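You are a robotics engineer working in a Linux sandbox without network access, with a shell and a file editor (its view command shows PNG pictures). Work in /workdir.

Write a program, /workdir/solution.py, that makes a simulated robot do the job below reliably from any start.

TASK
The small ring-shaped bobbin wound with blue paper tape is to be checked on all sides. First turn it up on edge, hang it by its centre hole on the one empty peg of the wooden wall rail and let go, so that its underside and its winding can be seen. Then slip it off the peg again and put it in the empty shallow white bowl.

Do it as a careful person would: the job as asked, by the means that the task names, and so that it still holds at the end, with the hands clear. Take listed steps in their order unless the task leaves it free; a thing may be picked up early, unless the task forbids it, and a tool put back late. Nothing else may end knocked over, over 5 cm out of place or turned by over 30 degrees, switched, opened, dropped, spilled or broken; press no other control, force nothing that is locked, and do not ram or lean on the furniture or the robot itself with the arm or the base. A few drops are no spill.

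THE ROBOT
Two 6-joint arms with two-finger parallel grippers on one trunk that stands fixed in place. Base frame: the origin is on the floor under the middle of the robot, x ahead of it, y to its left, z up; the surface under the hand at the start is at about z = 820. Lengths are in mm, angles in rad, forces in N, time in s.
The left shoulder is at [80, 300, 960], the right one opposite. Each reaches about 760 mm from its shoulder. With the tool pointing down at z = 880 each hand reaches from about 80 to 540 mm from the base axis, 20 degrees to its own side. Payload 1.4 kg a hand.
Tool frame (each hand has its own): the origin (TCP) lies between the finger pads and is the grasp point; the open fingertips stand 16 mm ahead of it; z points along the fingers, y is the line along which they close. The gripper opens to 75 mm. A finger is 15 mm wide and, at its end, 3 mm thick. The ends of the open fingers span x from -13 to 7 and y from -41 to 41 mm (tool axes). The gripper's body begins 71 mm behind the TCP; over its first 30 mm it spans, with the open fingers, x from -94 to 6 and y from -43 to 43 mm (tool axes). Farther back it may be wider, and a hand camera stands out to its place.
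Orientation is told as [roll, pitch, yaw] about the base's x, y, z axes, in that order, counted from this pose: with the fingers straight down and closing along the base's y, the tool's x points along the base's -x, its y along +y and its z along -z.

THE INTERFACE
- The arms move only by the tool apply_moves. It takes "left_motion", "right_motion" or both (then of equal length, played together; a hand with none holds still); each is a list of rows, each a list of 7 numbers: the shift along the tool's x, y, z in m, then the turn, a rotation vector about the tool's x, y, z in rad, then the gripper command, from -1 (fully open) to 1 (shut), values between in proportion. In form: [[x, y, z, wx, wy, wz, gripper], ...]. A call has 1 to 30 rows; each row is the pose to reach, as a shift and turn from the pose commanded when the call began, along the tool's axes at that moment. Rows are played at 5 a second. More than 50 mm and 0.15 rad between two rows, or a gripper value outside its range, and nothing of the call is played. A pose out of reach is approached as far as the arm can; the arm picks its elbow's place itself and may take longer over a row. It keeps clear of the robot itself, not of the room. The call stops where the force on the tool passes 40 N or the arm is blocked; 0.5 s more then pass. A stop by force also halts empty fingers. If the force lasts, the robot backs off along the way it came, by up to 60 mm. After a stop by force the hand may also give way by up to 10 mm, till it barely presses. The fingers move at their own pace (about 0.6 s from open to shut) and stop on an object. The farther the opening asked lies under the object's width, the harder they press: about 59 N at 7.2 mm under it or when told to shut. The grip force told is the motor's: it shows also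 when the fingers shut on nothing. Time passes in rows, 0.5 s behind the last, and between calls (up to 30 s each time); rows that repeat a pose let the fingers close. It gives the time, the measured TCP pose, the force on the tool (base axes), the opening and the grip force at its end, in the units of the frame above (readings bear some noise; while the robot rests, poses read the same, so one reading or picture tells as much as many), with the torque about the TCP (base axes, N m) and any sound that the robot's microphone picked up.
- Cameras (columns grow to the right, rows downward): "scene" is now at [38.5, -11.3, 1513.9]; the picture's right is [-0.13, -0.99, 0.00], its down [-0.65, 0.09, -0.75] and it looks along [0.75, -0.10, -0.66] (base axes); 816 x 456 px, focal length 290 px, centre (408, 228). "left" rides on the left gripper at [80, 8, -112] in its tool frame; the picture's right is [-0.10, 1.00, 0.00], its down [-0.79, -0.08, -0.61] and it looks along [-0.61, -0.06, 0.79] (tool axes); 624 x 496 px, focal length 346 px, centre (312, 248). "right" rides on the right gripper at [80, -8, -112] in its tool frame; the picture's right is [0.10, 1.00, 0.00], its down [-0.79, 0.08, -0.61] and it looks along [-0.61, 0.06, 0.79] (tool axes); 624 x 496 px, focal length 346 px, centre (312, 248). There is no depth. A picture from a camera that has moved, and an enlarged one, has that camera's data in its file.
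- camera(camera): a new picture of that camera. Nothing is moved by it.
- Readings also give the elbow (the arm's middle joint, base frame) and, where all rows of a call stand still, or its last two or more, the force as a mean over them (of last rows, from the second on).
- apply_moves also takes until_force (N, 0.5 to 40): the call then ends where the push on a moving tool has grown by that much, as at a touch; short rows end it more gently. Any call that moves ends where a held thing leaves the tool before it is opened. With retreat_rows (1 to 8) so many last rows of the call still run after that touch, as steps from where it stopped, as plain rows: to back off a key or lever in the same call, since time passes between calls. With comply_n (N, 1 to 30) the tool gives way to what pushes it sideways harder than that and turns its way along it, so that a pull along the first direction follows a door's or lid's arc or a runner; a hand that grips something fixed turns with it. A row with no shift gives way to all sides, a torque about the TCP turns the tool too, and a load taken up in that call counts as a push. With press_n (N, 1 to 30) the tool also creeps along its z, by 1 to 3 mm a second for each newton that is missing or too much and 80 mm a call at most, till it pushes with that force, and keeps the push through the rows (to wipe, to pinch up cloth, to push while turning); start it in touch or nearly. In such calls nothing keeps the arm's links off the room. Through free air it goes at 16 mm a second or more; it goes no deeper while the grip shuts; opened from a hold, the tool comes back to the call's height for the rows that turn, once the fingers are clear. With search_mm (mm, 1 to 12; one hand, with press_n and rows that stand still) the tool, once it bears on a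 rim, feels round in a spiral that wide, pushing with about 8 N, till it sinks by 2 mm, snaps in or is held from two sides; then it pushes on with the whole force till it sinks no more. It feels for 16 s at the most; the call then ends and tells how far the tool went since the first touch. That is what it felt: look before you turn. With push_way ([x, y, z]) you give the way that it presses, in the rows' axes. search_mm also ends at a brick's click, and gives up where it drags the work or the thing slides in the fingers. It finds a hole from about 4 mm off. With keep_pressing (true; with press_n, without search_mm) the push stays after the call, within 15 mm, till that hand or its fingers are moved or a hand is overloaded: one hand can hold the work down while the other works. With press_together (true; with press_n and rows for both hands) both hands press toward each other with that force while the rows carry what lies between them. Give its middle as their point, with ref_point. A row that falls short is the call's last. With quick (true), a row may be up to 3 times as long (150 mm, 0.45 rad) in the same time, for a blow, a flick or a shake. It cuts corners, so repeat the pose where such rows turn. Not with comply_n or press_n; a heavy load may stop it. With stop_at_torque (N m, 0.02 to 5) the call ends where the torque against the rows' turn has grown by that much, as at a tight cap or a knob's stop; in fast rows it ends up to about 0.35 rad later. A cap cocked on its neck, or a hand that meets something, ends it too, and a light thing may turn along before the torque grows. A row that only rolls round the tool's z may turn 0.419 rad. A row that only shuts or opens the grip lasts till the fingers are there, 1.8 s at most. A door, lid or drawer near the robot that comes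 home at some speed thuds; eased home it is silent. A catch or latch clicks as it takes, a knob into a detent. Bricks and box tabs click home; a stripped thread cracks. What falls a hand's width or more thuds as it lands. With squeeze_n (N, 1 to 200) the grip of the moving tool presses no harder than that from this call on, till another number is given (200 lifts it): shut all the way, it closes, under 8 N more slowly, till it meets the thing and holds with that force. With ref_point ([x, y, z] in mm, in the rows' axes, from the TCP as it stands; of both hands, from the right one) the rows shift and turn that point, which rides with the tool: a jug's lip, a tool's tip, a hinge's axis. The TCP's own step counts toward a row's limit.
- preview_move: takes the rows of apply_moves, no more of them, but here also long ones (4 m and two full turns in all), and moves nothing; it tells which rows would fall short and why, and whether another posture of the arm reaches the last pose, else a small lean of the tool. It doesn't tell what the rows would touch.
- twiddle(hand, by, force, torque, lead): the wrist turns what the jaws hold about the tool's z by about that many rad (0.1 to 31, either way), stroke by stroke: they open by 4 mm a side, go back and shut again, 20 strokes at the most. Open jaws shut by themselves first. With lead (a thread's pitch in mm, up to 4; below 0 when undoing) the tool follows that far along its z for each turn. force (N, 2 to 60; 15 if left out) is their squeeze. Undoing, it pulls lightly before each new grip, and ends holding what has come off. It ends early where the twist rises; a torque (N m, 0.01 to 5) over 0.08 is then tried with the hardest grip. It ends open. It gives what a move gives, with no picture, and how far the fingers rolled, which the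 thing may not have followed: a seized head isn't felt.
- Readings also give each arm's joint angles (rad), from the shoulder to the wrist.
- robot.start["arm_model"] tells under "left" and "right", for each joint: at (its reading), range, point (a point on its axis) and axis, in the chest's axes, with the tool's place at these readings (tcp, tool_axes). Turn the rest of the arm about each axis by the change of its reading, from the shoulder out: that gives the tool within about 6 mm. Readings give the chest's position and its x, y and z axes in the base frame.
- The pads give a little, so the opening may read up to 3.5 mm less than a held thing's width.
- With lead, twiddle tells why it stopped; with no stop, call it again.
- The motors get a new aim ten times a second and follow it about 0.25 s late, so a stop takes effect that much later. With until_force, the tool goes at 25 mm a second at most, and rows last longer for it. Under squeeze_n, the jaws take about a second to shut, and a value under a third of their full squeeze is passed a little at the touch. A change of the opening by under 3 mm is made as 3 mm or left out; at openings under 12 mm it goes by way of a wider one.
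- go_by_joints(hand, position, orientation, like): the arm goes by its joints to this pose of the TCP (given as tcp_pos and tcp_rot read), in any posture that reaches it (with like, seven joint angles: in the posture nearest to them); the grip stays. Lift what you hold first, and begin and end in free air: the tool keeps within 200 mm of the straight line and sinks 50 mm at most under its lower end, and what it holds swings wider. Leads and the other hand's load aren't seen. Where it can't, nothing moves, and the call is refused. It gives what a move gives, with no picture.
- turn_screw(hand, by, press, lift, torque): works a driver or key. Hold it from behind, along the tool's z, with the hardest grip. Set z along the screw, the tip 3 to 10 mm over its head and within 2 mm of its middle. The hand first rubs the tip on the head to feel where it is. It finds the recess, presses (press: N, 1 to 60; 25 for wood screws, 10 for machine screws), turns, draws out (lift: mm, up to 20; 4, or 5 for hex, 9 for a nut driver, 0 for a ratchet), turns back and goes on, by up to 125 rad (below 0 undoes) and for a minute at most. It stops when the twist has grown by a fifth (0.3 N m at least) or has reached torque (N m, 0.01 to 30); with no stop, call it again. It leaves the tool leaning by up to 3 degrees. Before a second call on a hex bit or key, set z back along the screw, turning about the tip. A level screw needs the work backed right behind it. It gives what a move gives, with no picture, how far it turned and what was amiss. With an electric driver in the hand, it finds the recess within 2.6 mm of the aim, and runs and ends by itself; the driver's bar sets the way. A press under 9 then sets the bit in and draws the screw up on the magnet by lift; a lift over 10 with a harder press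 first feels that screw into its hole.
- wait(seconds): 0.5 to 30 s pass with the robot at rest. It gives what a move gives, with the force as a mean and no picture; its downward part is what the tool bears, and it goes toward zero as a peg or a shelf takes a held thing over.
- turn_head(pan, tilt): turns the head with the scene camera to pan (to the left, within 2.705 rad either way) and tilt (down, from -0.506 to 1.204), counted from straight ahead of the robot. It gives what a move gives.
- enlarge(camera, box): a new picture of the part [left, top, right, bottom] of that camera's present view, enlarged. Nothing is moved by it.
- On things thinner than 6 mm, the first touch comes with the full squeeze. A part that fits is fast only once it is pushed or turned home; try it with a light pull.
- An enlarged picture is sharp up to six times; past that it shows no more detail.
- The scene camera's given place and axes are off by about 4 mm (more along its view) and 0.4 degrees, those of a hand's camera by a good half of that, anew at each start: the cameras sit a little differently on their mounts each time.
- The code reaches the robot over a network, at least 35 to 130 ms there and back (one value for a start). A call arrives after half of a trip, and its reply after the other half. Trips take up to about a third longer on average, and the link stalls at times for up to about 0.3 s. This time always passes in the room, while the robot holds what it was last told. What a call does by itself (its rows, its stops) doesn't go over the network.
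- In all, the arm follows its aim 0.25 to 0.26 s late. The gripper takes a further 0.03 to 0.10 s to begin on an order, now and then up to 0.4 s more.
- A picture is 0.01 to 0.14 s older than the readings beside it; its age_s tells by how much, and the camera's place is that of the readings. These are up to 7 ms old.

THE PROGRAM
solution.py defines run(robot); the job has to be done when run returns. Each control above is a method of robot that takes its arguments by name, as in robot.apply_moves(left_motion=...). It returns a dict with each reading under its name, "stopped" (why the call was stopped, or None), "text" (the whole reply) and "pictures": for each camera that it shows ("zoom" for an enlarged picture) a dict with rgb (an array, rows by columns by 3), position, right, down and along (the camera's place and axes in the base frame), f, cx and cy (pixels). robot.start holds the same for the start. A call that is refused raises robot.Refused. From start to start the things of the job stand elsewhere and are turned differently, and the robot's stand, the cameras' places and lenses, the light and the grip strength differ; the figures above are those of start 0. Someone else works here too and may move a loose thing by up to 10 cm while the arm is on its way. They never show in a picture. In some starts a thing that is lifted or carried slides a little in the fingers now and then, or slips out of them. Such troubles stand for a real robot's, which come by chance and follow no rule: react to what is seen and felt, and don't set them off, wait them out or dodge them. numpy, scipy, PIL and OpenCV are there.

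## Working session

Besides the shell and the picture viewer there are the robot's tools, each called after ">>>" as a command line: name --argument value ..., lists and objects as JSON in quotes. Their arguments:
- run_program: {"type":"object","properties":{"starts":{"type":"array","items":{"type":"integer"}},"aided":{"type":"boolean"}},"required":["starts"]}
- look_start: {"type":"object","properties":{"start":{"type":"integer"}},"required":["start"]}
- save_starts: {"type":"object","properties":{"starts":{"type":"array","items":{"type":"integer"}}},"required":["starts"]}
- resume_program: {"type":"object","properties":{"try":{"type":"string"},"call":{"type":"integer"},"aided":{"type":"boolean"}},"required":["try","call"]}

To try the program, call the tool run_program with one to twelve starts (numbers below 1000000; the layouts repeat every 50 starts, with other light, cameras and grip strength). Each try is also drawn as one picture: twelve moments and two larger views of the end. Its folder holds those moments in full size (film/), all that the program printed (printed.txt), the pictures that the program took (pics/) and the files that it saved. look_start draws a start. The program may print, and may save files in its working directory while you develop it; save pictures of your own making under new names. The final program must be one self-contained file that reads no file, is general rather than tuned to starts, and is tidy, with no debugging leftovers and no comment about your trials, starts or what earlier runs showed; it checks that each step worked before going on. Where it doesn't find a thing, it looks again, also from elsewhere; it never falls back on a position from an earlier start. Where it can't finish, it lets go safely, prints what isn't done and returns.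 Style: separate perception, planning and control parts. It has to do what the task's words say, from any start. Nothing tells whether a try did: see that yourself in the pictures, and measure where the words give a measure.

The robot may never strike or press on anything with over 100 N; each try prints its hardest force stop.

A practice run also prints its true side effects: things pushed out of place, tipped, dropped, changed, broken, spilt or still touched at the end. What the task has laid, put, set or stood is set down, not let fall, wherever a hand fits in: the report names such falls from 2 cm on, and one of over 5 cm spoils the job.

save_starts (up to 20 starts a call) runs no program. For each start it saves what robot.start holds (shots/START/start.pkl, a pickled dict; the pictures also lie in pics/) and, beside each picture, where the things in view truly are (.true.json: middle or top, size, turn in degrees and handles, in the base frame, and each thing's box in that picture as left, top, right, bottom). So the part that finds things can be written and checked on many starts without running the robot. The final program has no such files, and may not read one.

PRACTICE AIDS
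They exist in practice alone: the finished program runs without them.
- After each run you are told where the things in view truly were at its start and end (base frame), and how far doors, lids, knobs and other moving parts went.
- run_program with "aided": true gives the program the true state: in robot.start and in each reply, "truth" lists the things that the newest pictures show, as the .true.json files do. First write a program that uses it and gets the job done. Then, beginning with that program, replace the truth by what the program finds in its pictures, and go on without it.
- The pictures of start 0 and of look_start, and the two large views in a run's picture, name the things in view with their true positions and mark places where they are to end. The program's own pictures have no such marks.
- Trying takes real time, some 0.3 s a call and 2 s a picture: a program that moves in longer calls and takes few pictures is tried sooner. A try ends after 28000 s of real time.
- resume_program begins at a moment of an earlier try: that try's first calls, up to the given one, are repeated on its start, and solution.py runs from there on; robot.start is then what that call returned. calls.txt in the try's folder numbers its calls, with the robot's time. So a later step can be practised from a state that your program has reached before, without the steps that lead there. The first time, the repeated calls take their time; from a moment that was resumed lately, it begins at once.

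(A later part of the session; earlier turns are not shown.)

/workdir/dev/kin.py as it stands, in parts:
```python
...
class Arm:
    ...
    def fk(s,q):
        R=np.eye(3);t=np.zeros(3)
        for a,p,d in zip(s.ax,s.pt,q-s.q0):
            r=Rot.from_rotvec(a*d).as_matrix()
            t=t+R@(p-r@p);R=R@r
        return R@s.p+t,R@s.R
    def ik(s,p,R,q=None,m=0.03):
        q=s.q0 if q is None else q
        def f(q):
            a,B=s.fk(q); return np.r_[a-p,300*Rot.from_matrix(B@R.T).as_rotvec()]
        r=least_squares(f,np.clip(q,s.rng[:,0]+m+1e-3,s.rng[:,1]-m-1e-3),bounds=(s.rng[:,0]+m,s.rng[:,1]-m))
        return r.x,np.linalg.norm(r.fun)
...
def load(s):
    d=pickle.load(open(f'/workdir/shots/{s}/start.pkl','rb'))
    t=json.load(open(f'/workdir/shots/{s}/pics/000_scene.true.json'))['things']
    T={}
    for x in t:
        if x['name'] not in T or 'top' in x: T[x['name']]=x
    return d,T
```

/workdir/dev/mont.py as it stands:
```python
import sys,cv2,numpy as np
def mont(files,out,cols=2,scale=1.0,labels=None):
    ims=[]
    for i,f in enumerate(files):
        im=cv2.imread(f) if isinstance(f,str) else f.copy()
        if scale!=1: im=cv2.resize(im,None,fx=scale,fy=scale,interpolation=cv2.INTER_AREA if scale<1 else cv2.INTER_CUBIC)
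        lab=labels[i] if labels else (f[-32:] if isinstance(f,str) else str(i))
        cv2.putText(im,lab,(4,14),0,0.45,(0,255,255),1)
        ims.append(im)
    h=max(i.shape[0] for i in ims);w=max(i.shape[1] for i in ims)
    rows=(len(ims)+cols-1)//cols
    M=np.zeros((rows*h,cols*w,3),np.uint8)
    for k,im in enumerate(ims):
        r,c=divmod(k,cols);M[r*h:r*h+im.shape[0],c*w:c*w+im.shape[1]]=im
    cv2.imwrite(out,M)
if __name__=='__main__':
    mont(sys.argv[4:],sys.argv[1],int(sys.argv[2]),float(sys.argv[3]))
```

View /workdir/view/a.png

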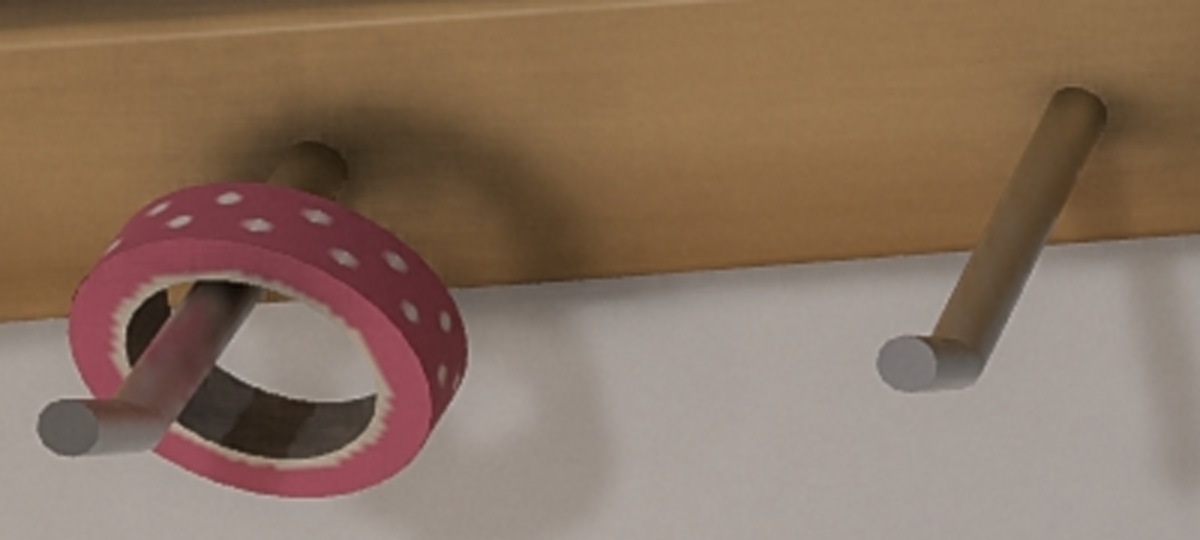

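```bash
cd /workdir; cat > dev/base.py <<'E'
import numpy as np, json
from scipy.spatial.transform import Rotation as Rot
np.set_printoptions(precision=1,suppress=True,linewidth=200)
R0=np.diag([-1.,1,-1])
def ori(yaw,pitch,roll=0):
    return Rot.from_euler('z',yaw).as_matrix()@Rot.from_euler('y',-pitch).as_matrix()@R0@Rot.from_euler('z',roll).as_matrix()
def proj(p,X):
    d=np.array(X,float)-p['position']; z=d@p['along']
    return p['cx']+p['f']*(d@p['right'])/z, p['cy']+p['f']*(d@p['down'])/z
class H:
    def __init__(s,robot):
        s.robot=robot; s.r=robot.start; s.g=-1; s.n=0; s.log=open('log.jsonl','w')
        s.cp,s.cR=s.pose(); s.scene=robot.start['pictures'].get('scene')
    def call(s,name,**k):
        r=getattr(s.robot,name)(**k); s.n+=1
        if 'left_tcp_pos' in r: s.r=r
        if 'scene' in r['pictures']: s.scene=r['pictures']['scene']
        s.log.write(json.dumps(dict(n=s.n,name=name,args=k,r={a:b for a,b in s.r.items() if a.startswith('left') or a=='clock'},stopped=r['stopped'],cp=s.cp.tolist(),cR=s.cR.tolist(),truth=[t for t in r.get('truth',[]) if 'tape' in t['name'] or 'dish' in t['name']]),default=lambda o:o.tolist())+'\n'); s.log.flush()
        if r['stopped']: print('STOP',s.n,r['stopped'])
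        return r
    def pose(s):
        return np.array(s.r['left_tcp_pos']),Rot.from_euler('xyz',s.r['left_tcp_rot']).as_matrix()@R0
    def step(s,dp,dR,mm=25,rad=0.12,hold=1,**k):
        d=s.cR.T@dp/1000; w=Rot.from_matrix(s.cR.T@dR@s.cR).as_rotvec()
        n=int(max(1,np.ceil(np.linalg.norm(dp)/mm),np.ceil(np.linalg.norm(w)/rad)))
        rows=[[*(d*i/n),*(w*i/n),s.g] for i in range(1,n+1)]; rows+=[rows[-1]]*hold
        s.cp=s.cp+dp; s.cR=dR@s.cR
        return s.call('apply_moves',left_motion=[[float(x) for x in r] for r in rows],**k)
    def go(s,p,R,it=1,tol=1.0,**k):
        for i in range(it):
            a,A=s.pose()
            if i and np.linalg.norm(p-a)<tol: break
            s.step(p-a,R@A.T,**k)
            a,A=s.pose()
            print(s.n,'go',np.array(p,float),'err',a-p,np.degrees(Rot.from_matrix(A@R.T).as_rotvec()),'cmd-meas',s.cp-a,'F',np.array(s.r['left_ft_force']))
    def zoom(s,X,w=68):
        u,v=proj(s.scene,X); h=w*456/816
        return s.call('enlarge',camera='scene',box=[int(u-w),int(v-h),int(u+w),int(v+h)])
E
cat dev/base.py > solution.py; cat >> solution.py <<'E'
def run(robot):
    h=H(robot)
    T={t['name']:t for t in robot.start['truth'][::-1]}
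    b=np.array(T['paper tape roll']['centre']);g=np.array(T['fourth tape peg']['top']);w=np.array(T['bead dish']['top'])
    az=np.arctan2(b[1]-300,b[0]-60)
    h.call('turn_head',pan=0.3,tilt=0.75);h.call('camera',camera='scene')
    p,R=h.pose()
    h.go(p+[0,0,70],ori(0,0.2))
    R=ori(az,np.radians(20))
    h.go(b+[0,0,130],R,it=3); h.call('camera',camera='left')
    h.go(b+[0,0,80],R,it=3); h.call('camera',camera='left')
    h.go(b+[0,0,50],R,it=3); h.call('camera',camera='left');h.zoom(b+[0,0,70])
    h.go(b+[0,0,130],R)
    aw=np.arctan2(w[1]-300,w[0]-60)
    h.go(w+[0,0,140],ori(aw,np.radians(35)),it=2); h.call('camera',camera='left')
    h.go(w+[0,0,90],ori(aw,np.radians(35)),it=2); h.call('camera',camera='left');h.zoom(w+[0,0,80])
    h.go(w+[0,0,140],ori(aw,np.radians(35)))
    h.go(np.array([560,250,1050.]),ori(0,np.radians(70)))
    R=ori(0,np.radians(110))
    h.go(g+[-150,0,0],R,it=3); h.call('camera',camera='left');h.zoom(g+[-100,0,0])
    h.go(g+[-110,0,0],R,it=3); h.call('camera',camera='left');h.zoom(g+[-80,0,0])
    h.go(g+[-110,-50,0],R,it=2); h.call('camera',camera='left')
    h.go(g+[-110,50,0],R,it=2); h.call('camera',camera='left')
    h.go(g+[-110,0,60],R,it=2); h.call('camera',camera='left')
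    P=np.array([400,250,1150.])
    h.go(g+[-200,0,0],R)
    h.go(P,ori(0,np.radians(90),-0.9),it=2);h.zoom(P+[-50,0,0],110);h.zoom(P+[-20,0,0],68)
    h.go(P,ori(-0.5,np.radians(100),-0.9),it=2);h.zoom(P+[-50,0,0],110);h.zoom(P+[-20,0,0],68)
    h.call('camera',camera='left')
    for wd in (60,45,20,0):
        h.g=1-2*wd/75; h.step(np.zeros(3),np.eye(3),hold=2); print(wd,h.r['left_grip_width'],h.r['left_grasp_force']);h.call('camera',camera='left')
    h.zoom(P+[-20,0,0],68)
E
```

```text
(no output)
```

>>> run_program --starts '[3]' --aided true

```text
start 3: the program ran to its end; ended at 56 s after 61 calls; force stops 0; side effects: none; picture: runs/005_start3/film.png
truly, at the start (base frame, mm): paper tape roll middle [469.0, 87.0, 827.0], turned 112.0 degrees; fourth tape peg top [750.0, 345.0, 1119.0], turned -90.0 degrees; bead dish top [422.0, -24.0, 827.0], turned -171.0 degrees; stirring stick middle [498.0, -245.0, 821.0], turned -6.0 degrees; yellow card leaf middle [365.0, 353.0, 764.0], turned to 158.0 degrees (shut 180.0, open 0.0); folded card middle [365.0, 350.0, 750.0], turned -95.0 degrees; cotton rag middle [493.0, -427.0, 821.0], its own corners [[386.0, -330.0, 821.0], [394.0, -528.0, 821.0], [593.0, -520.0, 821.0], [585.0, -323.0, 821.0]], 100% lying open; paint cup middle [518.0, -170.0, 851.0], turned -90.0 degrees; green card leaf middle [360.0, 478.0, 764.0], turned to 158.0 degrees (shut 180.0, open 0.0); folded card middle [360.0, 475.0, 750.0], turned -87.0 degrees; card tag middle [210.0, 350.0, 750.0], turned -81.0 degrees; top right craft chest drawer middle [492.0, -359.0, 661.0], slid to 0.0 (shut 0.0, open 343.0); card tag middle [220.0, 435.0, 750.0], turned -94.0 degrees; seal embosser ram middle [646.0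, 325.0, 771.0], slid to 0.0 (shut 0.0, open 6.0); water jug middle [673.0, -289.0, 883.0], turned 70.0 degrees; bead dish middle [422.0, -24.0, 842.0], turned -171.0 degrees
truly, at the end (base frame, mm): paper tape roll middle [469.0, 87.0, 827.0], turned 112.0 degrees; fourth tape peg top [750.0, 345.0, 1119.0], turned -90.0 degrees; bead dish top [422.0, -24.0, 827.0], turned -171.0 degrees; stirring stick middle [498.0, -245.0, 821.0], turned -6.0 degrees; cotton rag middle [493.0, -427.0, 821.0], its own corners [[386.0, -330.0, 821.0], [394.0, -528.0, 821.0], [593.0, -520.0, 821.0], [585.0, -323.0, 821.0]], 100% lying open; paint cup middle [518.0, -170.0, 851.0], turned -90.0 degrees; top right craft chest drawer middle [492.0, -359.0, 661.0], slid to 0.0 (shut 0.0, open 343.0); water jug middle [673.0, -289.0, 883.0], turned 70.0 degrees; bead dish middle [422.0, -24.0, 842.0], turned -171.0 degrees; water mister middle [730.0, -370.0, 878.0], turned -90.0 degrees; mister pump head middle [730.0, -370.0, 884.0], turned -90.0 degrees; mister button middle [730.0, -370.0, 953.0], slid to -0.0 (shut 0.0, open 7.0); glue bottle middle [700.0, -130.0, 894.0], turned -82.0 degrees; lid middle [700.0, -130.0, 963.0], turned -82.0 degrees; top left craft chest drawer middle [492.0, -1.0, 661.0], slid to 0.0 (shut 0.0, open 343.0); yellow card leaf middle [365.0, 353.0, 764.0], turned to 158.0 degrees (shut 180.0, open 0.0)
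truly, parts that move: yellow card leaf turns from 180 (shut) to 0 (open) degrees: 158 at the start, 158 to 158 on the way, 158 at the end; green card leaf turns from 180 (shut) to 0 (open) degrees: 158 at the start, 158 to 158 on the way, 158 at the end; top right craft chest drawer slides from 0 (shut) to 343 (open) mm: 0 at the start, 0 to 0 on the way, 0 at the end; seal embosser ram slides from 0 (shut) to 6 (open) mm: 0 at the start, 0 to 0 on the way, 0 at the end; top left craft chest drawer slides from 0 (shut) to 343 (open) mm: 0 at the start, 0 to 0 on the way, 0 at the end; seal embosser lever turns from 0 (shut) to 24 (open) degrees: -0 at the start, -0 to -0 on the way, -0 at the end; mister button slides from 0 (shut) to 7 (open) mm: -0 at the start, -0 to -0 on the way, -0 at the end
2.7] [-0.7  0.1  0.2] cmd-meas [-1.7 -0.6  5.9] F [ 3.1 -2.8  0.7]
16 go [422. -24. 967.] err [-0.2  0.5  0.4] [-0.2 -0.   0.1] cmd-meas [-1.5 -1.1  5.5] F [ 4.3 -3.4  0.4]
18 go [422. -24. 917.] err [-0.3  0.  12.2] [-1.1 -1.1  0.1] cmd-meas [-1.2 -1.1 -6.7] F [ 0.7 -0.2  2.1]
19 go [422. -24. 917.] err [-0.9  0.6 -2.1] [ 0.4  0.1 -0. ] cmd-meas [-0.3 -1.7 -4.6] F [-2.5  2.2  0.9]
22 go [422. -24. 967.] err [  0.   -0.3 -12.9] [ 1.2  0.9 -0.1] cmd-meas [-0.3 -1.4  8.3] F [ 0.5  0.1 -2.3]
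23 go [ 560.  250. 1050.] err [ 0.1 -2.5 11.3] [ 0.5 -1.1 -0.5] cmd-meas [-0.4  1.1 -3. ] F [-1.1  0.   0.9]
24 go [ 600.  345. 1119.] err [-1.3  1.2 -2.1] [-0.3  0.1  0.5] cmd-meas [ 0.9 -0.1 -0.9] F [-1.9 -0.2  0.7]
25 go [ 600.  345. 1119.] err [-0.9 -0.2 -0.5] [ 0.   0.  -0.3] cmd-meas [ 1.8  0.1 -0.4] F [-3.8 -0.4  0.1]
26 go [ 600.  345. 1119.] err [-0.3 -0.4  0.5] [ 0.   0.  -0.2] cmd-meas [ 2.1  0.5 -0.9] F [-4.1 -0.6 -0.7]
29 go [ 640.  345. 1119.] err [-1.4  1.7  2.9] [-0.2 -0.3  0.2] cmd-meas [ 3.5 -1.2 -3.8] F [-7.3  0.7 -0.4]
30 go [ 640.  345. 1119.] err [ 0.5  0.2 -2.8] [-0.3  0.3  0. ] cmd-meas [ 3.  -1.4 -1. ] F [-3.2 -1.1  0. ]
31 go [ 640.  345. 1119.] err [ 0.9  0.3 -0.8] [0.  0.  0.1] cmd-meas [ 2.1 -1.7 -0.2] F [-4.1  0.5 -0.5]
34 go [ 640.  295. 1119.] err [ 3.2 -0.5 -1.4] [-0.1  0.  -0.4] cmd-meas [-1.1 -1.2  1.2] F [ 3.   1.  -0.7]
35 go [ 640.  295. 1119.] err [ 2.3 -0.4 -4.9] [-0.1  0.5 -0.4] cmd-meas [-3.4 -0.8  6.1] F [ 4.   0.6 -1.3]
37 go [ 640.  395. 1119.] err [-5.9 -1.5  7.5] [ 0.7 -0.7  0.8] cmd-meas [ 2.5  0.7 -1.4] F [-3.2 -1.6  0.6]
38 go [ 640.  395. 1119.] err [ 0.4 -0.7 -1. ] [-0.   0.2 -0.2] cmd-meas [ 2.1  1.4 -0.4] F [-2.9 -0.8  0.1]
40 go [ 640.  345. 1179.] err [  3.    1.8 -10. ] [-0.4  0.7 -0.4] cmd-meas [-0.9 -0.4  9.6] F [-1.   0.  -3.2]
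41 go [ 640.  345. 1179.] err [ 0.5  1.1 -1.6] [-0.3  0.2  0.1] cmd-meas [-1.4 -1.5 11.2] F [ 0.8  0.7 -2.3]
43 go [ 550.  345. 1119.] err [ 2.4 -1.9  8.1] [ 0.4 -0.3  0.2] cmd-meas [-3.8  0.4  3.1] F [4.6 0.  1.2]
44 go [ 400.  250. 1150.] err [-3.1  1.5 -2.2] [ 0.5 -0.1  0.5] cmd-meas [-0.7 -1.1  5.3] F [ 1.2  0.6 -1.8]
45 go [ 400.  250. 1150.] err [-1.7 -0.1  3. ] [-0.2 -0.4  0.1] cmd-meas [ 1.  -1.   2.3] F [-1.8 -0.2 -1.9]
48 go [ 400.  250. 1150.] err [ 0.8 -1.4  5.2] [ 0.2 -0.2  0. ] cmd-meas [ 0.2  0.4 -2.9] F [ 0.3 -2.1  1.9]
49 go [ 400.  250. 1150.] err [ 0.5  0.1 -0.1] [ 0.2 -0.2  0.1] cmd-meas [-0.3  0.3 -2.8] F [ 0.3 -0.3  2.6]
60 59.9 0.1
45 45.1 0.0
20 20.0 0.0
0 0.0 39.9
```

```bash
cd /workdir; ls runs/005_start3/pics/*.png | xargs -n1 basename | tr '\n' ' '; R=runs/005_start3/pics; python3 dev/mont.py view/a.png 3 0.85 $(ls $R/*_left.png | sed -n '2,10p')
```

```text
000_left.png 000_right.png 000_scene.png 002_scene.png 008_left.png 011_left.png 013_left.png 015_zoom.png 019_left.png 023_left.png 024_zoom.png 031_left.png 032_zoom.png 037_left.png 038_zoom.png 041_left.png 045_left.png 048_left.png 053_zoom.png 054_zoom.png 058_zoom.png 059_zoom.png 060_left.png 062_left.png 064_left.png 067_left.png 069_left.png 070_zoom.png 
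```

View /workdir/view/a.png

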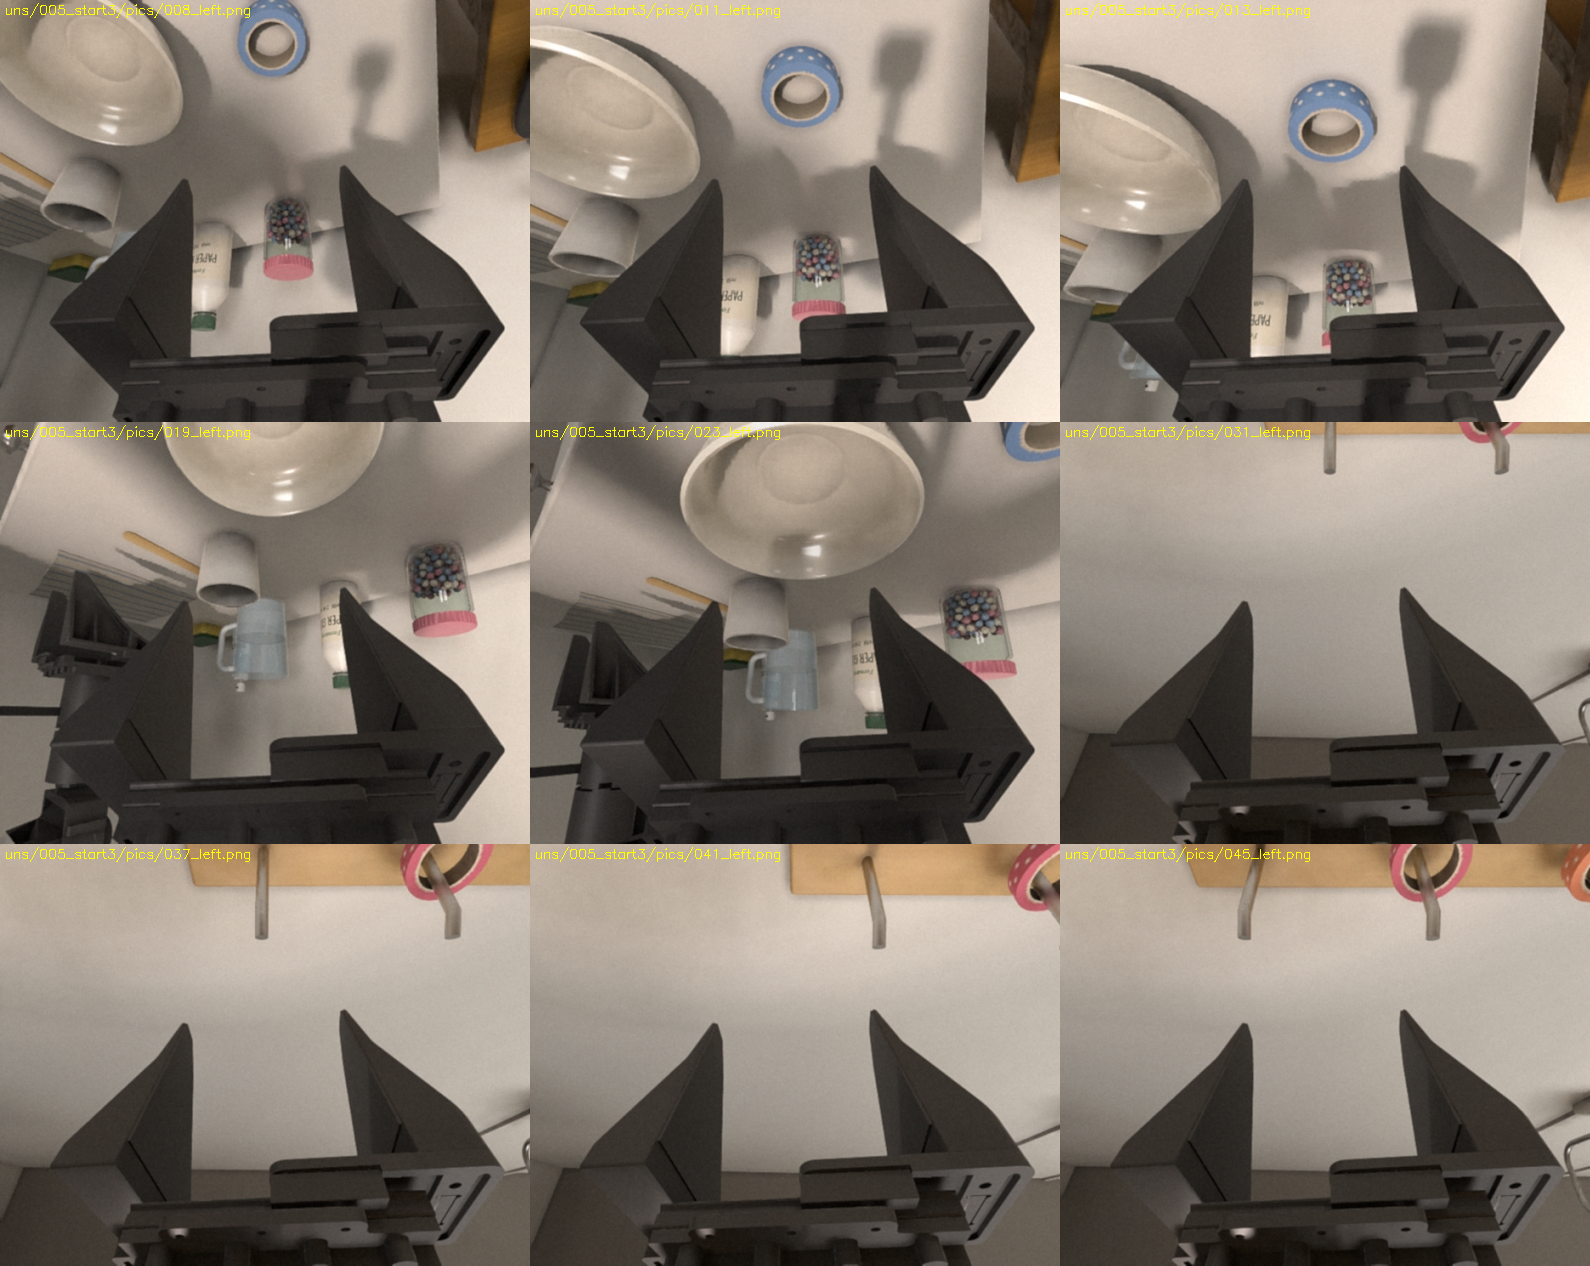

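```bash
cd /workdir; R=runs/005_start3/pics; python3 dev/mont.py view/a.png 2 1 $R/{015,038,053,054,058,059}_zoom.png
```

```text
(no output)
```

View /workdir/view/a.png

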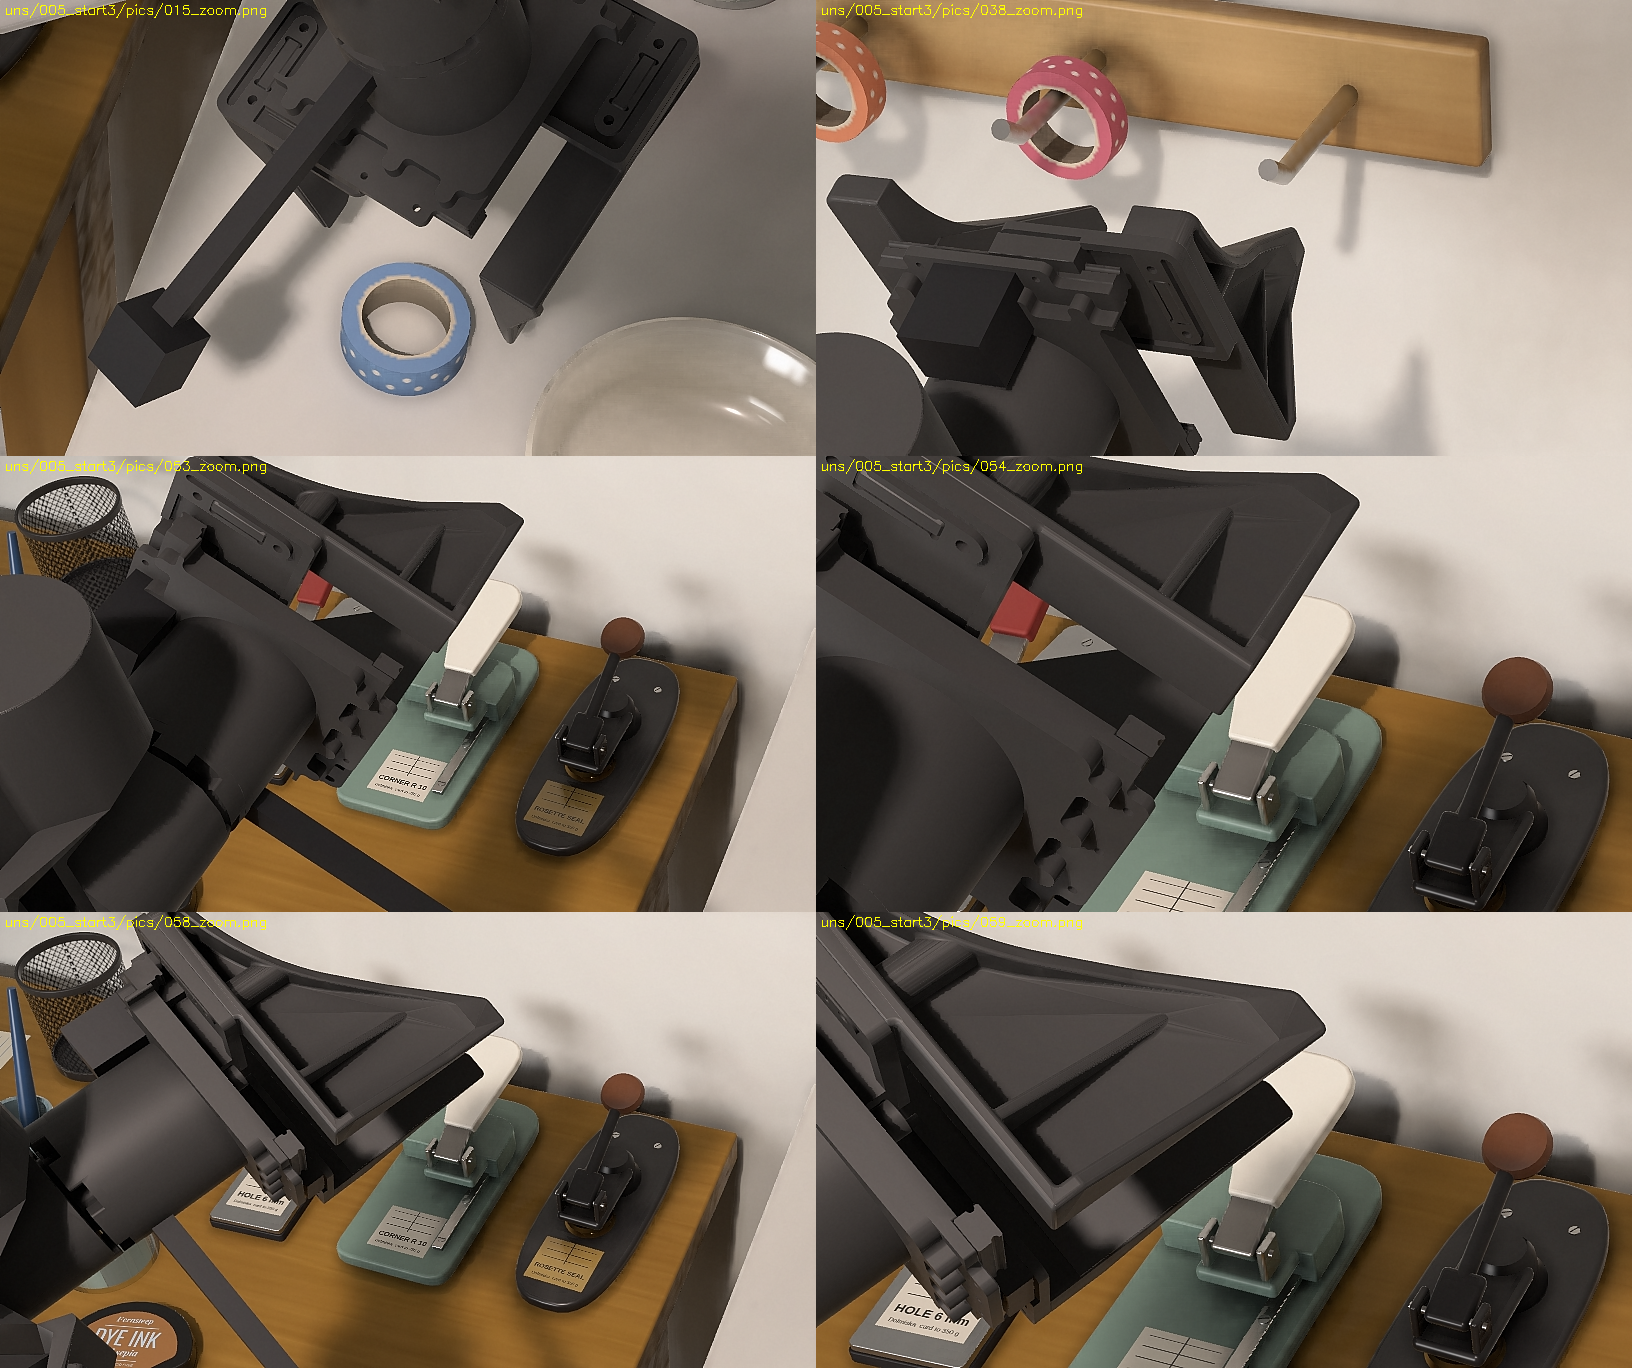

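```bash
cd /workdir/dev; cat > fric.py <<'E'
from kin import *
import sys
np.set_printoptions(precision=1,suppress=True,linewidth=200)
run=sys.argv[1]; s=int(run.split('start')[1])
d,T=load(s);A=Arm(d['arm_model']['left'],np.array(d['chest position']))
L=[json.loads(l) for l in open(f'../runs/{run}/log.jsonl')]
qp=A.q0
for l in L:
    if l['name']!='apply_moves': continue
    q=np.array(l['r']['left_joint angles'])[[0,1,3,4,5,6]]
    p,R=A.fk(q)
    Rr=Rot.from_euler('xyz',l['r']['left_tcp_rot']).as_matrix()@R0
    qc,e=A.ik(np.array(l['cp']),np.array(l['cR']),q,m=0)
    print(l['n'],'fk',p-l['r']['left_tcp_pos'],round(np.degrees(Rot.from_matrix(R@Rr.T).magnitude()),2),'dq',np.round((q-qp)*1000).astype(int),'lag',np.round((qc-q)*1000).astype(int))
    qp=q
E
python3 fric.py 005_start3
```

```text
3 fk [ 0.1 -0.2  0.3] 0.18 dq [   2 -222   24    9    5    3] lag [  2 -12  -2   3   4   0]
4 fk [-0.6 -0.2  0.1] 0.08 dq [ 478  340 -518    6    4   10] lag [ 6  7 -2 -3  3 -6]
5 fk [ 0.3 -0.  -0. ] 0.08 dq [  5  16  -4  -4   0 -10] lag [ 7  6  6 -5  3 -3]
6 fk [0.3 0.1 0.7] 0.15 dq [ 2 -2  2 -3  0  0] lag [ 6  8  8 -4  4  0]
8 fk [-0.1  0.   0. ] 0.09 dq [   1    5  192 -191    3    1] lag [ 2 12  5 -5  1  3]
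9 fk [-0.1 -0.1  0.2] 0.1 dq [-1  0  3 -3  0  0] lag [ 1 15  3 -4 -1  5]
11 fk [0.3 0.1 0.3] 0.07 dq [ -2  28  74 -98  -3   0] lag [  1  12   9 -10  -2   6]
14 fk [ 0.4 -0.3  0.2] 0.1 dq [   0  -10 -241  279    0    4] lag [  0 -16  -5   2  -3   3]
15 fk [ 0.1 -0.1  0.1] 0.07 dq [ 244 -178  241 -364   -9    3] lag [  5 -17   7  -4   4  -3]
16 fk [-0.1 -0.3  0. ] 0.06 dq [ 6 -7 17 -4  9 -3] lag [  5 -14   4  -2   4  -4]
18 fk [ 0.4 -0.2  0.1] 0.07 dq [   0    0  163 -188    0    0] lag [ 6 15  0  0  6 -5]
19 fk [ 0.1  0.3 -0.1] 0.05 dq [ 1 31  0  1  3 -4] lag [ 5 15 -8  2  3 -3]
22 fk [ 0.1  0.4 -0.2] 0.13 dq [   0    0 -166  189    0   -1] lag [  3 -16  -3  -1   0  -1]
23 fk [ 0.2 -0.3 -0.4] 0.09 dq [-586 -380  480 -754  128   40] lag [ -2  -1  11 -10   2   7]
24 fk [-0.2 -0.5  1. ] 0.05 dq [ -265   179   230 -1093  -234     7] lag [ -4   8  -3  -5 -10   6]
25 fk [-0.1 -0.6 -0.4] 0.07 dq [ -2   2  -3   0 -16   0] lag [-2  7 -9  2 -3  4]
26 fk [ 0.  -0.3  0.3] 0.14 dq [ 0  0 -6  4  0  0] lag [ 0  9 -7  0  4  2]
29 fk [ 0.1 -0.1  0.2] 0.11 dq [   9  127 -183   52   16   -2] lag [  3  15 -10   1   2  -1]
30 fk [-0.3  0.1  0.9] 0.14 dq [3 9 0 0 2 0] lag [  3  13 -12   1  -1  -4]
31 fk [-0.4  0.3  0.3] 0.05 dq [ 0  0 -3  0  0 -5] lag [  3   9 -11   1  -3  -3]
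34 fk [0.1 0.  0.1] 0.03 dq [120   2   0   0 104 -35] lag [ 4 -5  4  1  5 -8]
35 fk [-0.2 -0.   0.1] 0.05 dq [ 0 -2 10  0  0  0] lag [  6 -16   7   0  13 -14]
37 fk [-0.1  0.1  0. ] 0.04 dq [-233   -3  -28    4 -202   61] lag [ -2  11 -12   2  -4   6]
38 fk [-0.1  0.7  0.1] 0.07 dq [ -6  31 -23   5 -18  17] lag [ -1   9 -11   1  -1   5]
40 fk [-0.5  0.5  1.4] 0.15 dq [ 112 -105  -87  206  103  -33] lag [  4  -7 -13   9   9  -4]
41 fk [-0.2  0.4 -0. ] 0.1 dq [  5 -14  -3  10  13  -5] lag [  6 -10 -16  10   6  -9]
43 fk [-0.2 -0.2 -0.2] 0.09 dq [ -19 -223  504 -289  -20   -4] lag [ -3 -11  11 -13  -2   1]
44 fk [-0.1  0.   1.1] 0.11 dq [ 224 -812  162 1003  224  854] lag [  5  -2 -12  10   4   5]
45 fk [-0.2  0.   0.9] 0.19 dq [  1   7 -14   0  -5  10] lag [  1   8 -12   9  -3   4]
48 fk [-0.1  0.2  0.5] 0.07 dq [-372  248   69 -551 -861  163] lag [ -2   7   8 -11  -5   6]
49 fk [-0.4  0.   0.7] 0.13 dq [ -6   5  19 -26  -5   1] lag [ -3   7   8 -10  -6  11]
53 fk [-0.4 -0.2  0.8] 0.1 dq [ 0  0  5 -9  0  7] lag [-3  7  3 -1 -6  4]
55 fk [-0.1 -0.1  0.4] 0.14 dq [0 2 0 0 0 0] lag [-3  5  3 -1 -6  4]
57 fk [-0.1 -0.2  0.1] 0.04 dq [0 0 0 2 0 0] lag [-3  5  3 -3 -6  4]
59 fk [-0.1  0.   0.6] 0.13 dq [ 0  0  0 -2  0  0] lag [-3  5  3 -1 -6  4]
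```

```bash
cd /workdir; python3 - <<'E'
import cv2,numpy as np
def crop(f,x0,y0,x1,y1,k):
    a=cv2.resize(cv2.imread(f)[y0:y1,x0:x1],None,fx=k,fy=k,interpolation=cv2.INTER_CUBIC)
    for x in range((x0//20+1)*20,x1,20): cv2.line(a,((x-x0)*k,0),((x-x0)*k,6),(255,0,0)); cv2.putText(a,str(x),((x-x0)*k-10,18),0,0.35,(255,0,0))
    for y in range((y0//20+1)*20,y1,20): cv2.line(a,(0,(y-y0)*k),(6,(y-y0)*k),(255,0,0)); cv2.putText(a,str(y),(8,(y-y0)*k+3),0,0.35,(255,0,0))
    return a
R='runs/005_start3/pics/'
ims=[crop(R+'041_left.png',280,0,620,140,3),crop(R+'045_left.png',130,0,470,140,3),crop(R+'048_left.png',190,0,530,190,3)]
cv2.imwrite('view/a.png',np.vstack(ims))
E
```

```text
(no output)
```

View /workdir/view/a.png

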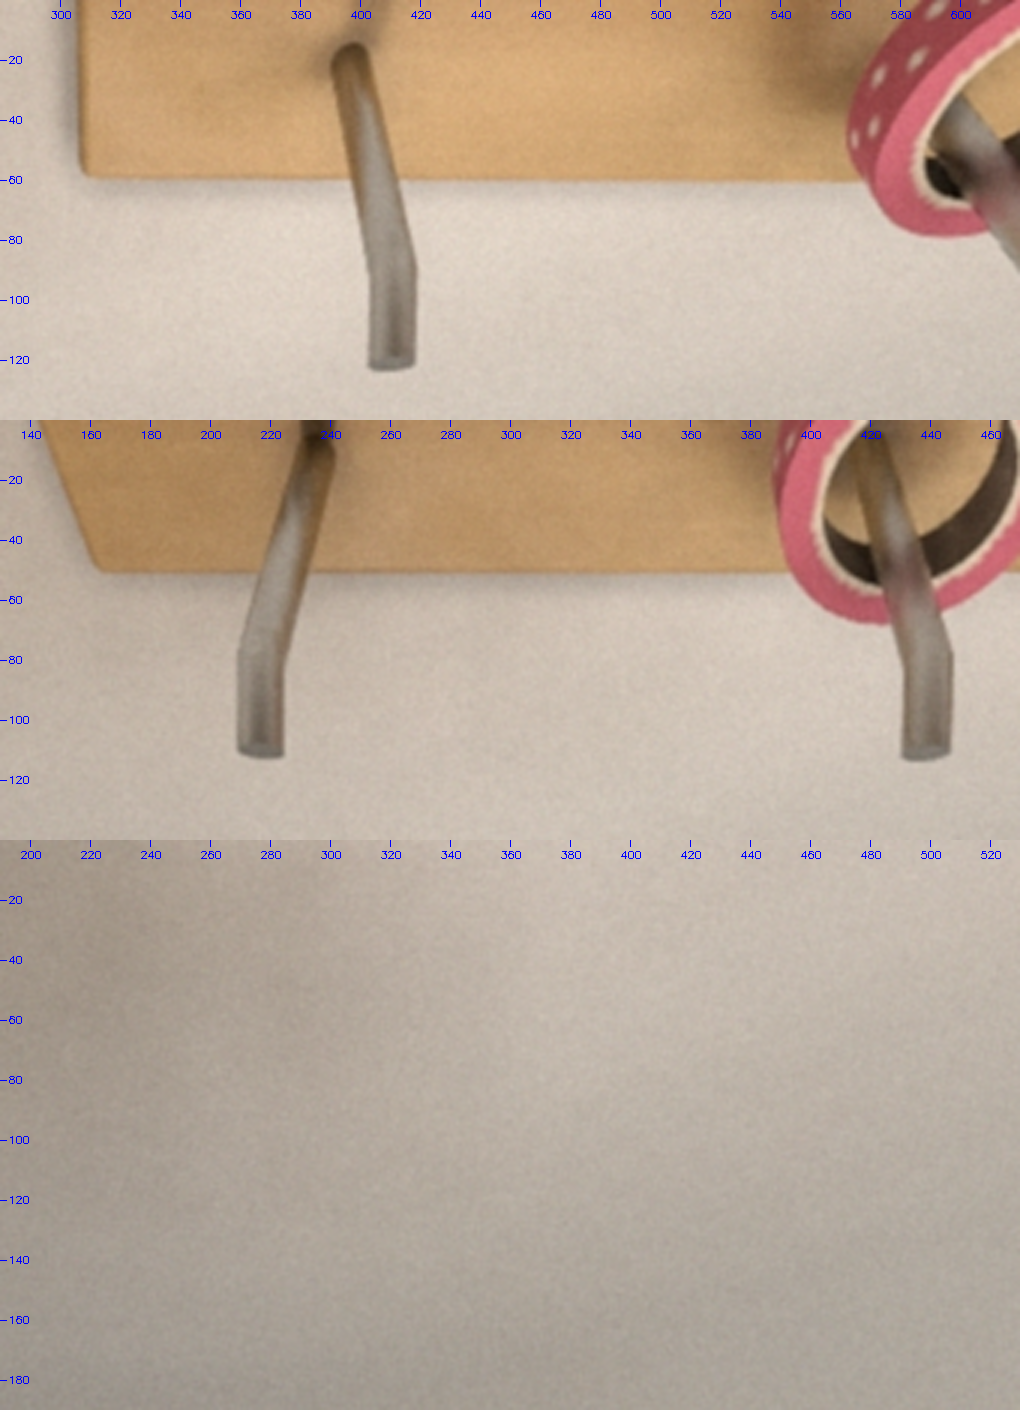

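```bash
cd /workdir/dev; cat > ba0.py <<'E'
import json,numpy as np
from scipy.optimize import least_squares
from scipy.spatial.transform import Rotation as Rot
np.set_printoptions(precision=1,suppress=True,linewidth=200)
A='../runs/004_start0/pics/';B='../runs/005_start3/pics/'
obs=[(B+'041_left',(750,345,1119),dict(base4=(397,20.5),bend4=(411,89),tip4=(410.5,121),tr=(307,59))),
(B+'045_left',(750,345,1119),dict(base4=(236,11),bend4=(217,78),tip4=(217,110),bend3=(439,79),tip3=(438.5,111),tr=(162,50.5))),
(A+'007_zoom',(700,295,1119),dict(base4=(682,223),tip4=(617,289),bend4=(631,290),tip3=(402,236),tip2=(206,190),tip1=(30,146),tl=(47,44),tr=(795,199),br=(787,289))),
(A+'002_zoom',(700,295,1119),dict(base4=(419,207.7),bend4=(379.3,291),tip4=(362.3,291),tip3=(82.7,312.3),bend3=(104,312))),
(B+'038_zoom',(750,345,1119),dict(base4=(531,94),tip4=(452,169),tip3=(184,129),tr=(666,45),br=(666,166)))]
def pt(m,n):
    ox,oz,s,bx,bz,tx,tz,y0,y1,z0,z1=m
    o=np.array([ox,0,oz])
    if n[-1] in '1234':
        return o+[0,s*(4-int(n[-1])),0]+{'base':[0,0,0],'bend':[bx,0,bz],'tip':[tx,0,tz]}[n[:-1]]
    return o+{'tl':[0,y1,z1],'tr':[0,y0,z1],'br':[0,y0,z0]}[n]
def f(x):
    r=[]
    for i,(fn,g,o) in enumerate(obs):
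        p={k:np.array(v) for k,v in json.load(open(fn+'.json')).items()}
        e=x[11+6*i:17+6*i];hand='left' in fn
        M=np.array([p['right'],p['down'],p['along']])@Rot.from_rotvec(np.radians(e[3:])).as_matrix().T
        for n,uv in o.items():
            c=M@(pt(x[:11],n)+g-p['position']-e[:3]); r+=list(np.array([p['cx'],p['cy']])+p['f']*c[:2]/c[2]-uv)
        r+=list(e[:3]/(10 if hand else 3))+list(e[3:]/(4 if hand else .3))
    r.append((x[1]+4)/1)
    return np.array(r)
x=np.r_[20,0,90,-70,0,-85,10,-40,310,-25,25,np.zeros(6*len(obs))]
r=least_squares(f,x);print(r.x[:11]);print(r.x[11:].reshape(-1,6));print(r.fun)
E
python3 ba0.py
```

```text
[ 34.4  -3.8 111.1 -66.3  -1.3 -79.6   7.3 -55.8 383.4 -23.3  26.2]
[[-4.9 -7.4 -4.4 -5.6 -3.9 -2.5]
 [-3.3 -1.8 -0.7 -4.2 -3.3 -3.8]
 [-0.4 -0.7  0.4  0.4 -0.1 -0.5]
 [ 2.  -2.  -0.4 -0.1 -0.2 -0.4]
 [-0.8  0.1 -1.3  0.3  0.3 -0.1]]
[ 0.5 -0.4  0.2  0.3 -0.4 -0.4 -0.3  0.6 -0.5 -0.7 -0.4 -1.4 -1.  -0.6  0.  -1.4  0.1 -0.2  0.1 -0.2  0.3 -0.1 -0.6  0.6 -0.1  1.6 -0.3 -0.2 -0.1 -1.1 -0.8 -1.  -0.4  0.3  1.  -0.9 -2.   0.3 -0.1
  0.4  0.7 -0.3 -0.4  1.3  0.3 -1.6 -0.2  0.1  1.2  0.3 -0.1 -0.2  0.1  1.2 -0.4 -1.6 -0.5 -0.2 -0.3 -0.2  0.5  0.7 -0.6  0.4  1.  -0.8  0.7 -0.7 -0.1 -0.3 -0.8 -1.3  1.4 -1.3  1.2 -0.3 -1.2 -0.4
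 -2.5  2.2  1.2 -0.2 -0.3  0.  -0.4  1.   0.8 -0.2  0.2]
```

```bash
cd /workdir/dev; cat > col.py <<'E'
from kin import *
import cv2
np.set_printoptions(precision=2,suppress=True,linewidth=200)
def proj(p,X):
    d=np.array(X,float)-p['position']; z=d@p['along']
    return int(p['cx']+p['f']*(d@p['right'])/z), int(p['cy']+p['f']*(d@p['down'])/z)
tiles=[];S=[]
for s in range(40):
    d,T=load(s);p=d['pictures']['scene'];im=p['rgb']
    u,v=proj(p,T['paper tape roll']['centre'])
    L=np.log(im+6.);ch=np.dstack([L[...,2]-L[...,0],L[...,1]-(L[...,0]+L[...,2])/2])
    c=ch[v-16:v+16,u-16:u+16].reshape(-1,2);o=np.argsort(c[:,0])
    ring=c[o[-90:]].mean(0);bg=np.median(c,0)
    w=im[v-16:v+16,u-16:u+16].reshape(-1,3)
    ru,rv=proj(p,np.array(T['fourth tape peg']['top'])+[34,55,0])
    wood=np.median(ch[rv-2:rv+3,ru-3:ru+4].reshape(-1,2),0) if rv>3 else np.zeros(2)
    wall=np.median(ch[max(rv-30,0):rv+40,ru-40:ru+40].reshape(-1,2),0)
    S.append(np.r_[ring,bg,np.median(ch.reshape(-1,2),0),ring-bg,wood,wall,wood-wall,w[o[-90:]].mean()])
    bu,bv=proj(p,T['bead dish']['top'])
    tiles.append(np.vstack([cv2.resize(im[v-16:v+16,u-32:u+32],None,fx=2.5,fy=2.5),cv2.resize(im[bv-40:bv+30,bu-40:bu+40],None,fx=2,fy=2)])[...,::-1])
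S=np.array(S);print('ring bg global ring-bg wood wall wood-wall level');print(S.min(0));print(np.median(S,0));print(S.max(0))
from mont import mont
mont([np.ascontiguousarray(t) for t in tiles],'../view/a.png',10)
E
python3 col.py
```

```text
ring bg global ring-bg wood wall wood-wall level
[ 0.1  -0.05 -0.18 -0.02 -0.26 -0.    0.28 -0.03 -0.78  0.07 -0.23 -0.   -0.55  0.06 70.01]
[  0.32  -0.01  -0.07   0.01  -0.13   0.02   0.38  -0.02  -0.59   0.09  -0.1    0.02  -0.48   0.07 103.5 ]
[  0.57   0.02   0.15   0.04   0.08   0.06   0.44  -0.01  -0.36   0.13   0.08   0.05  -0.44   0.09 138.33]
```

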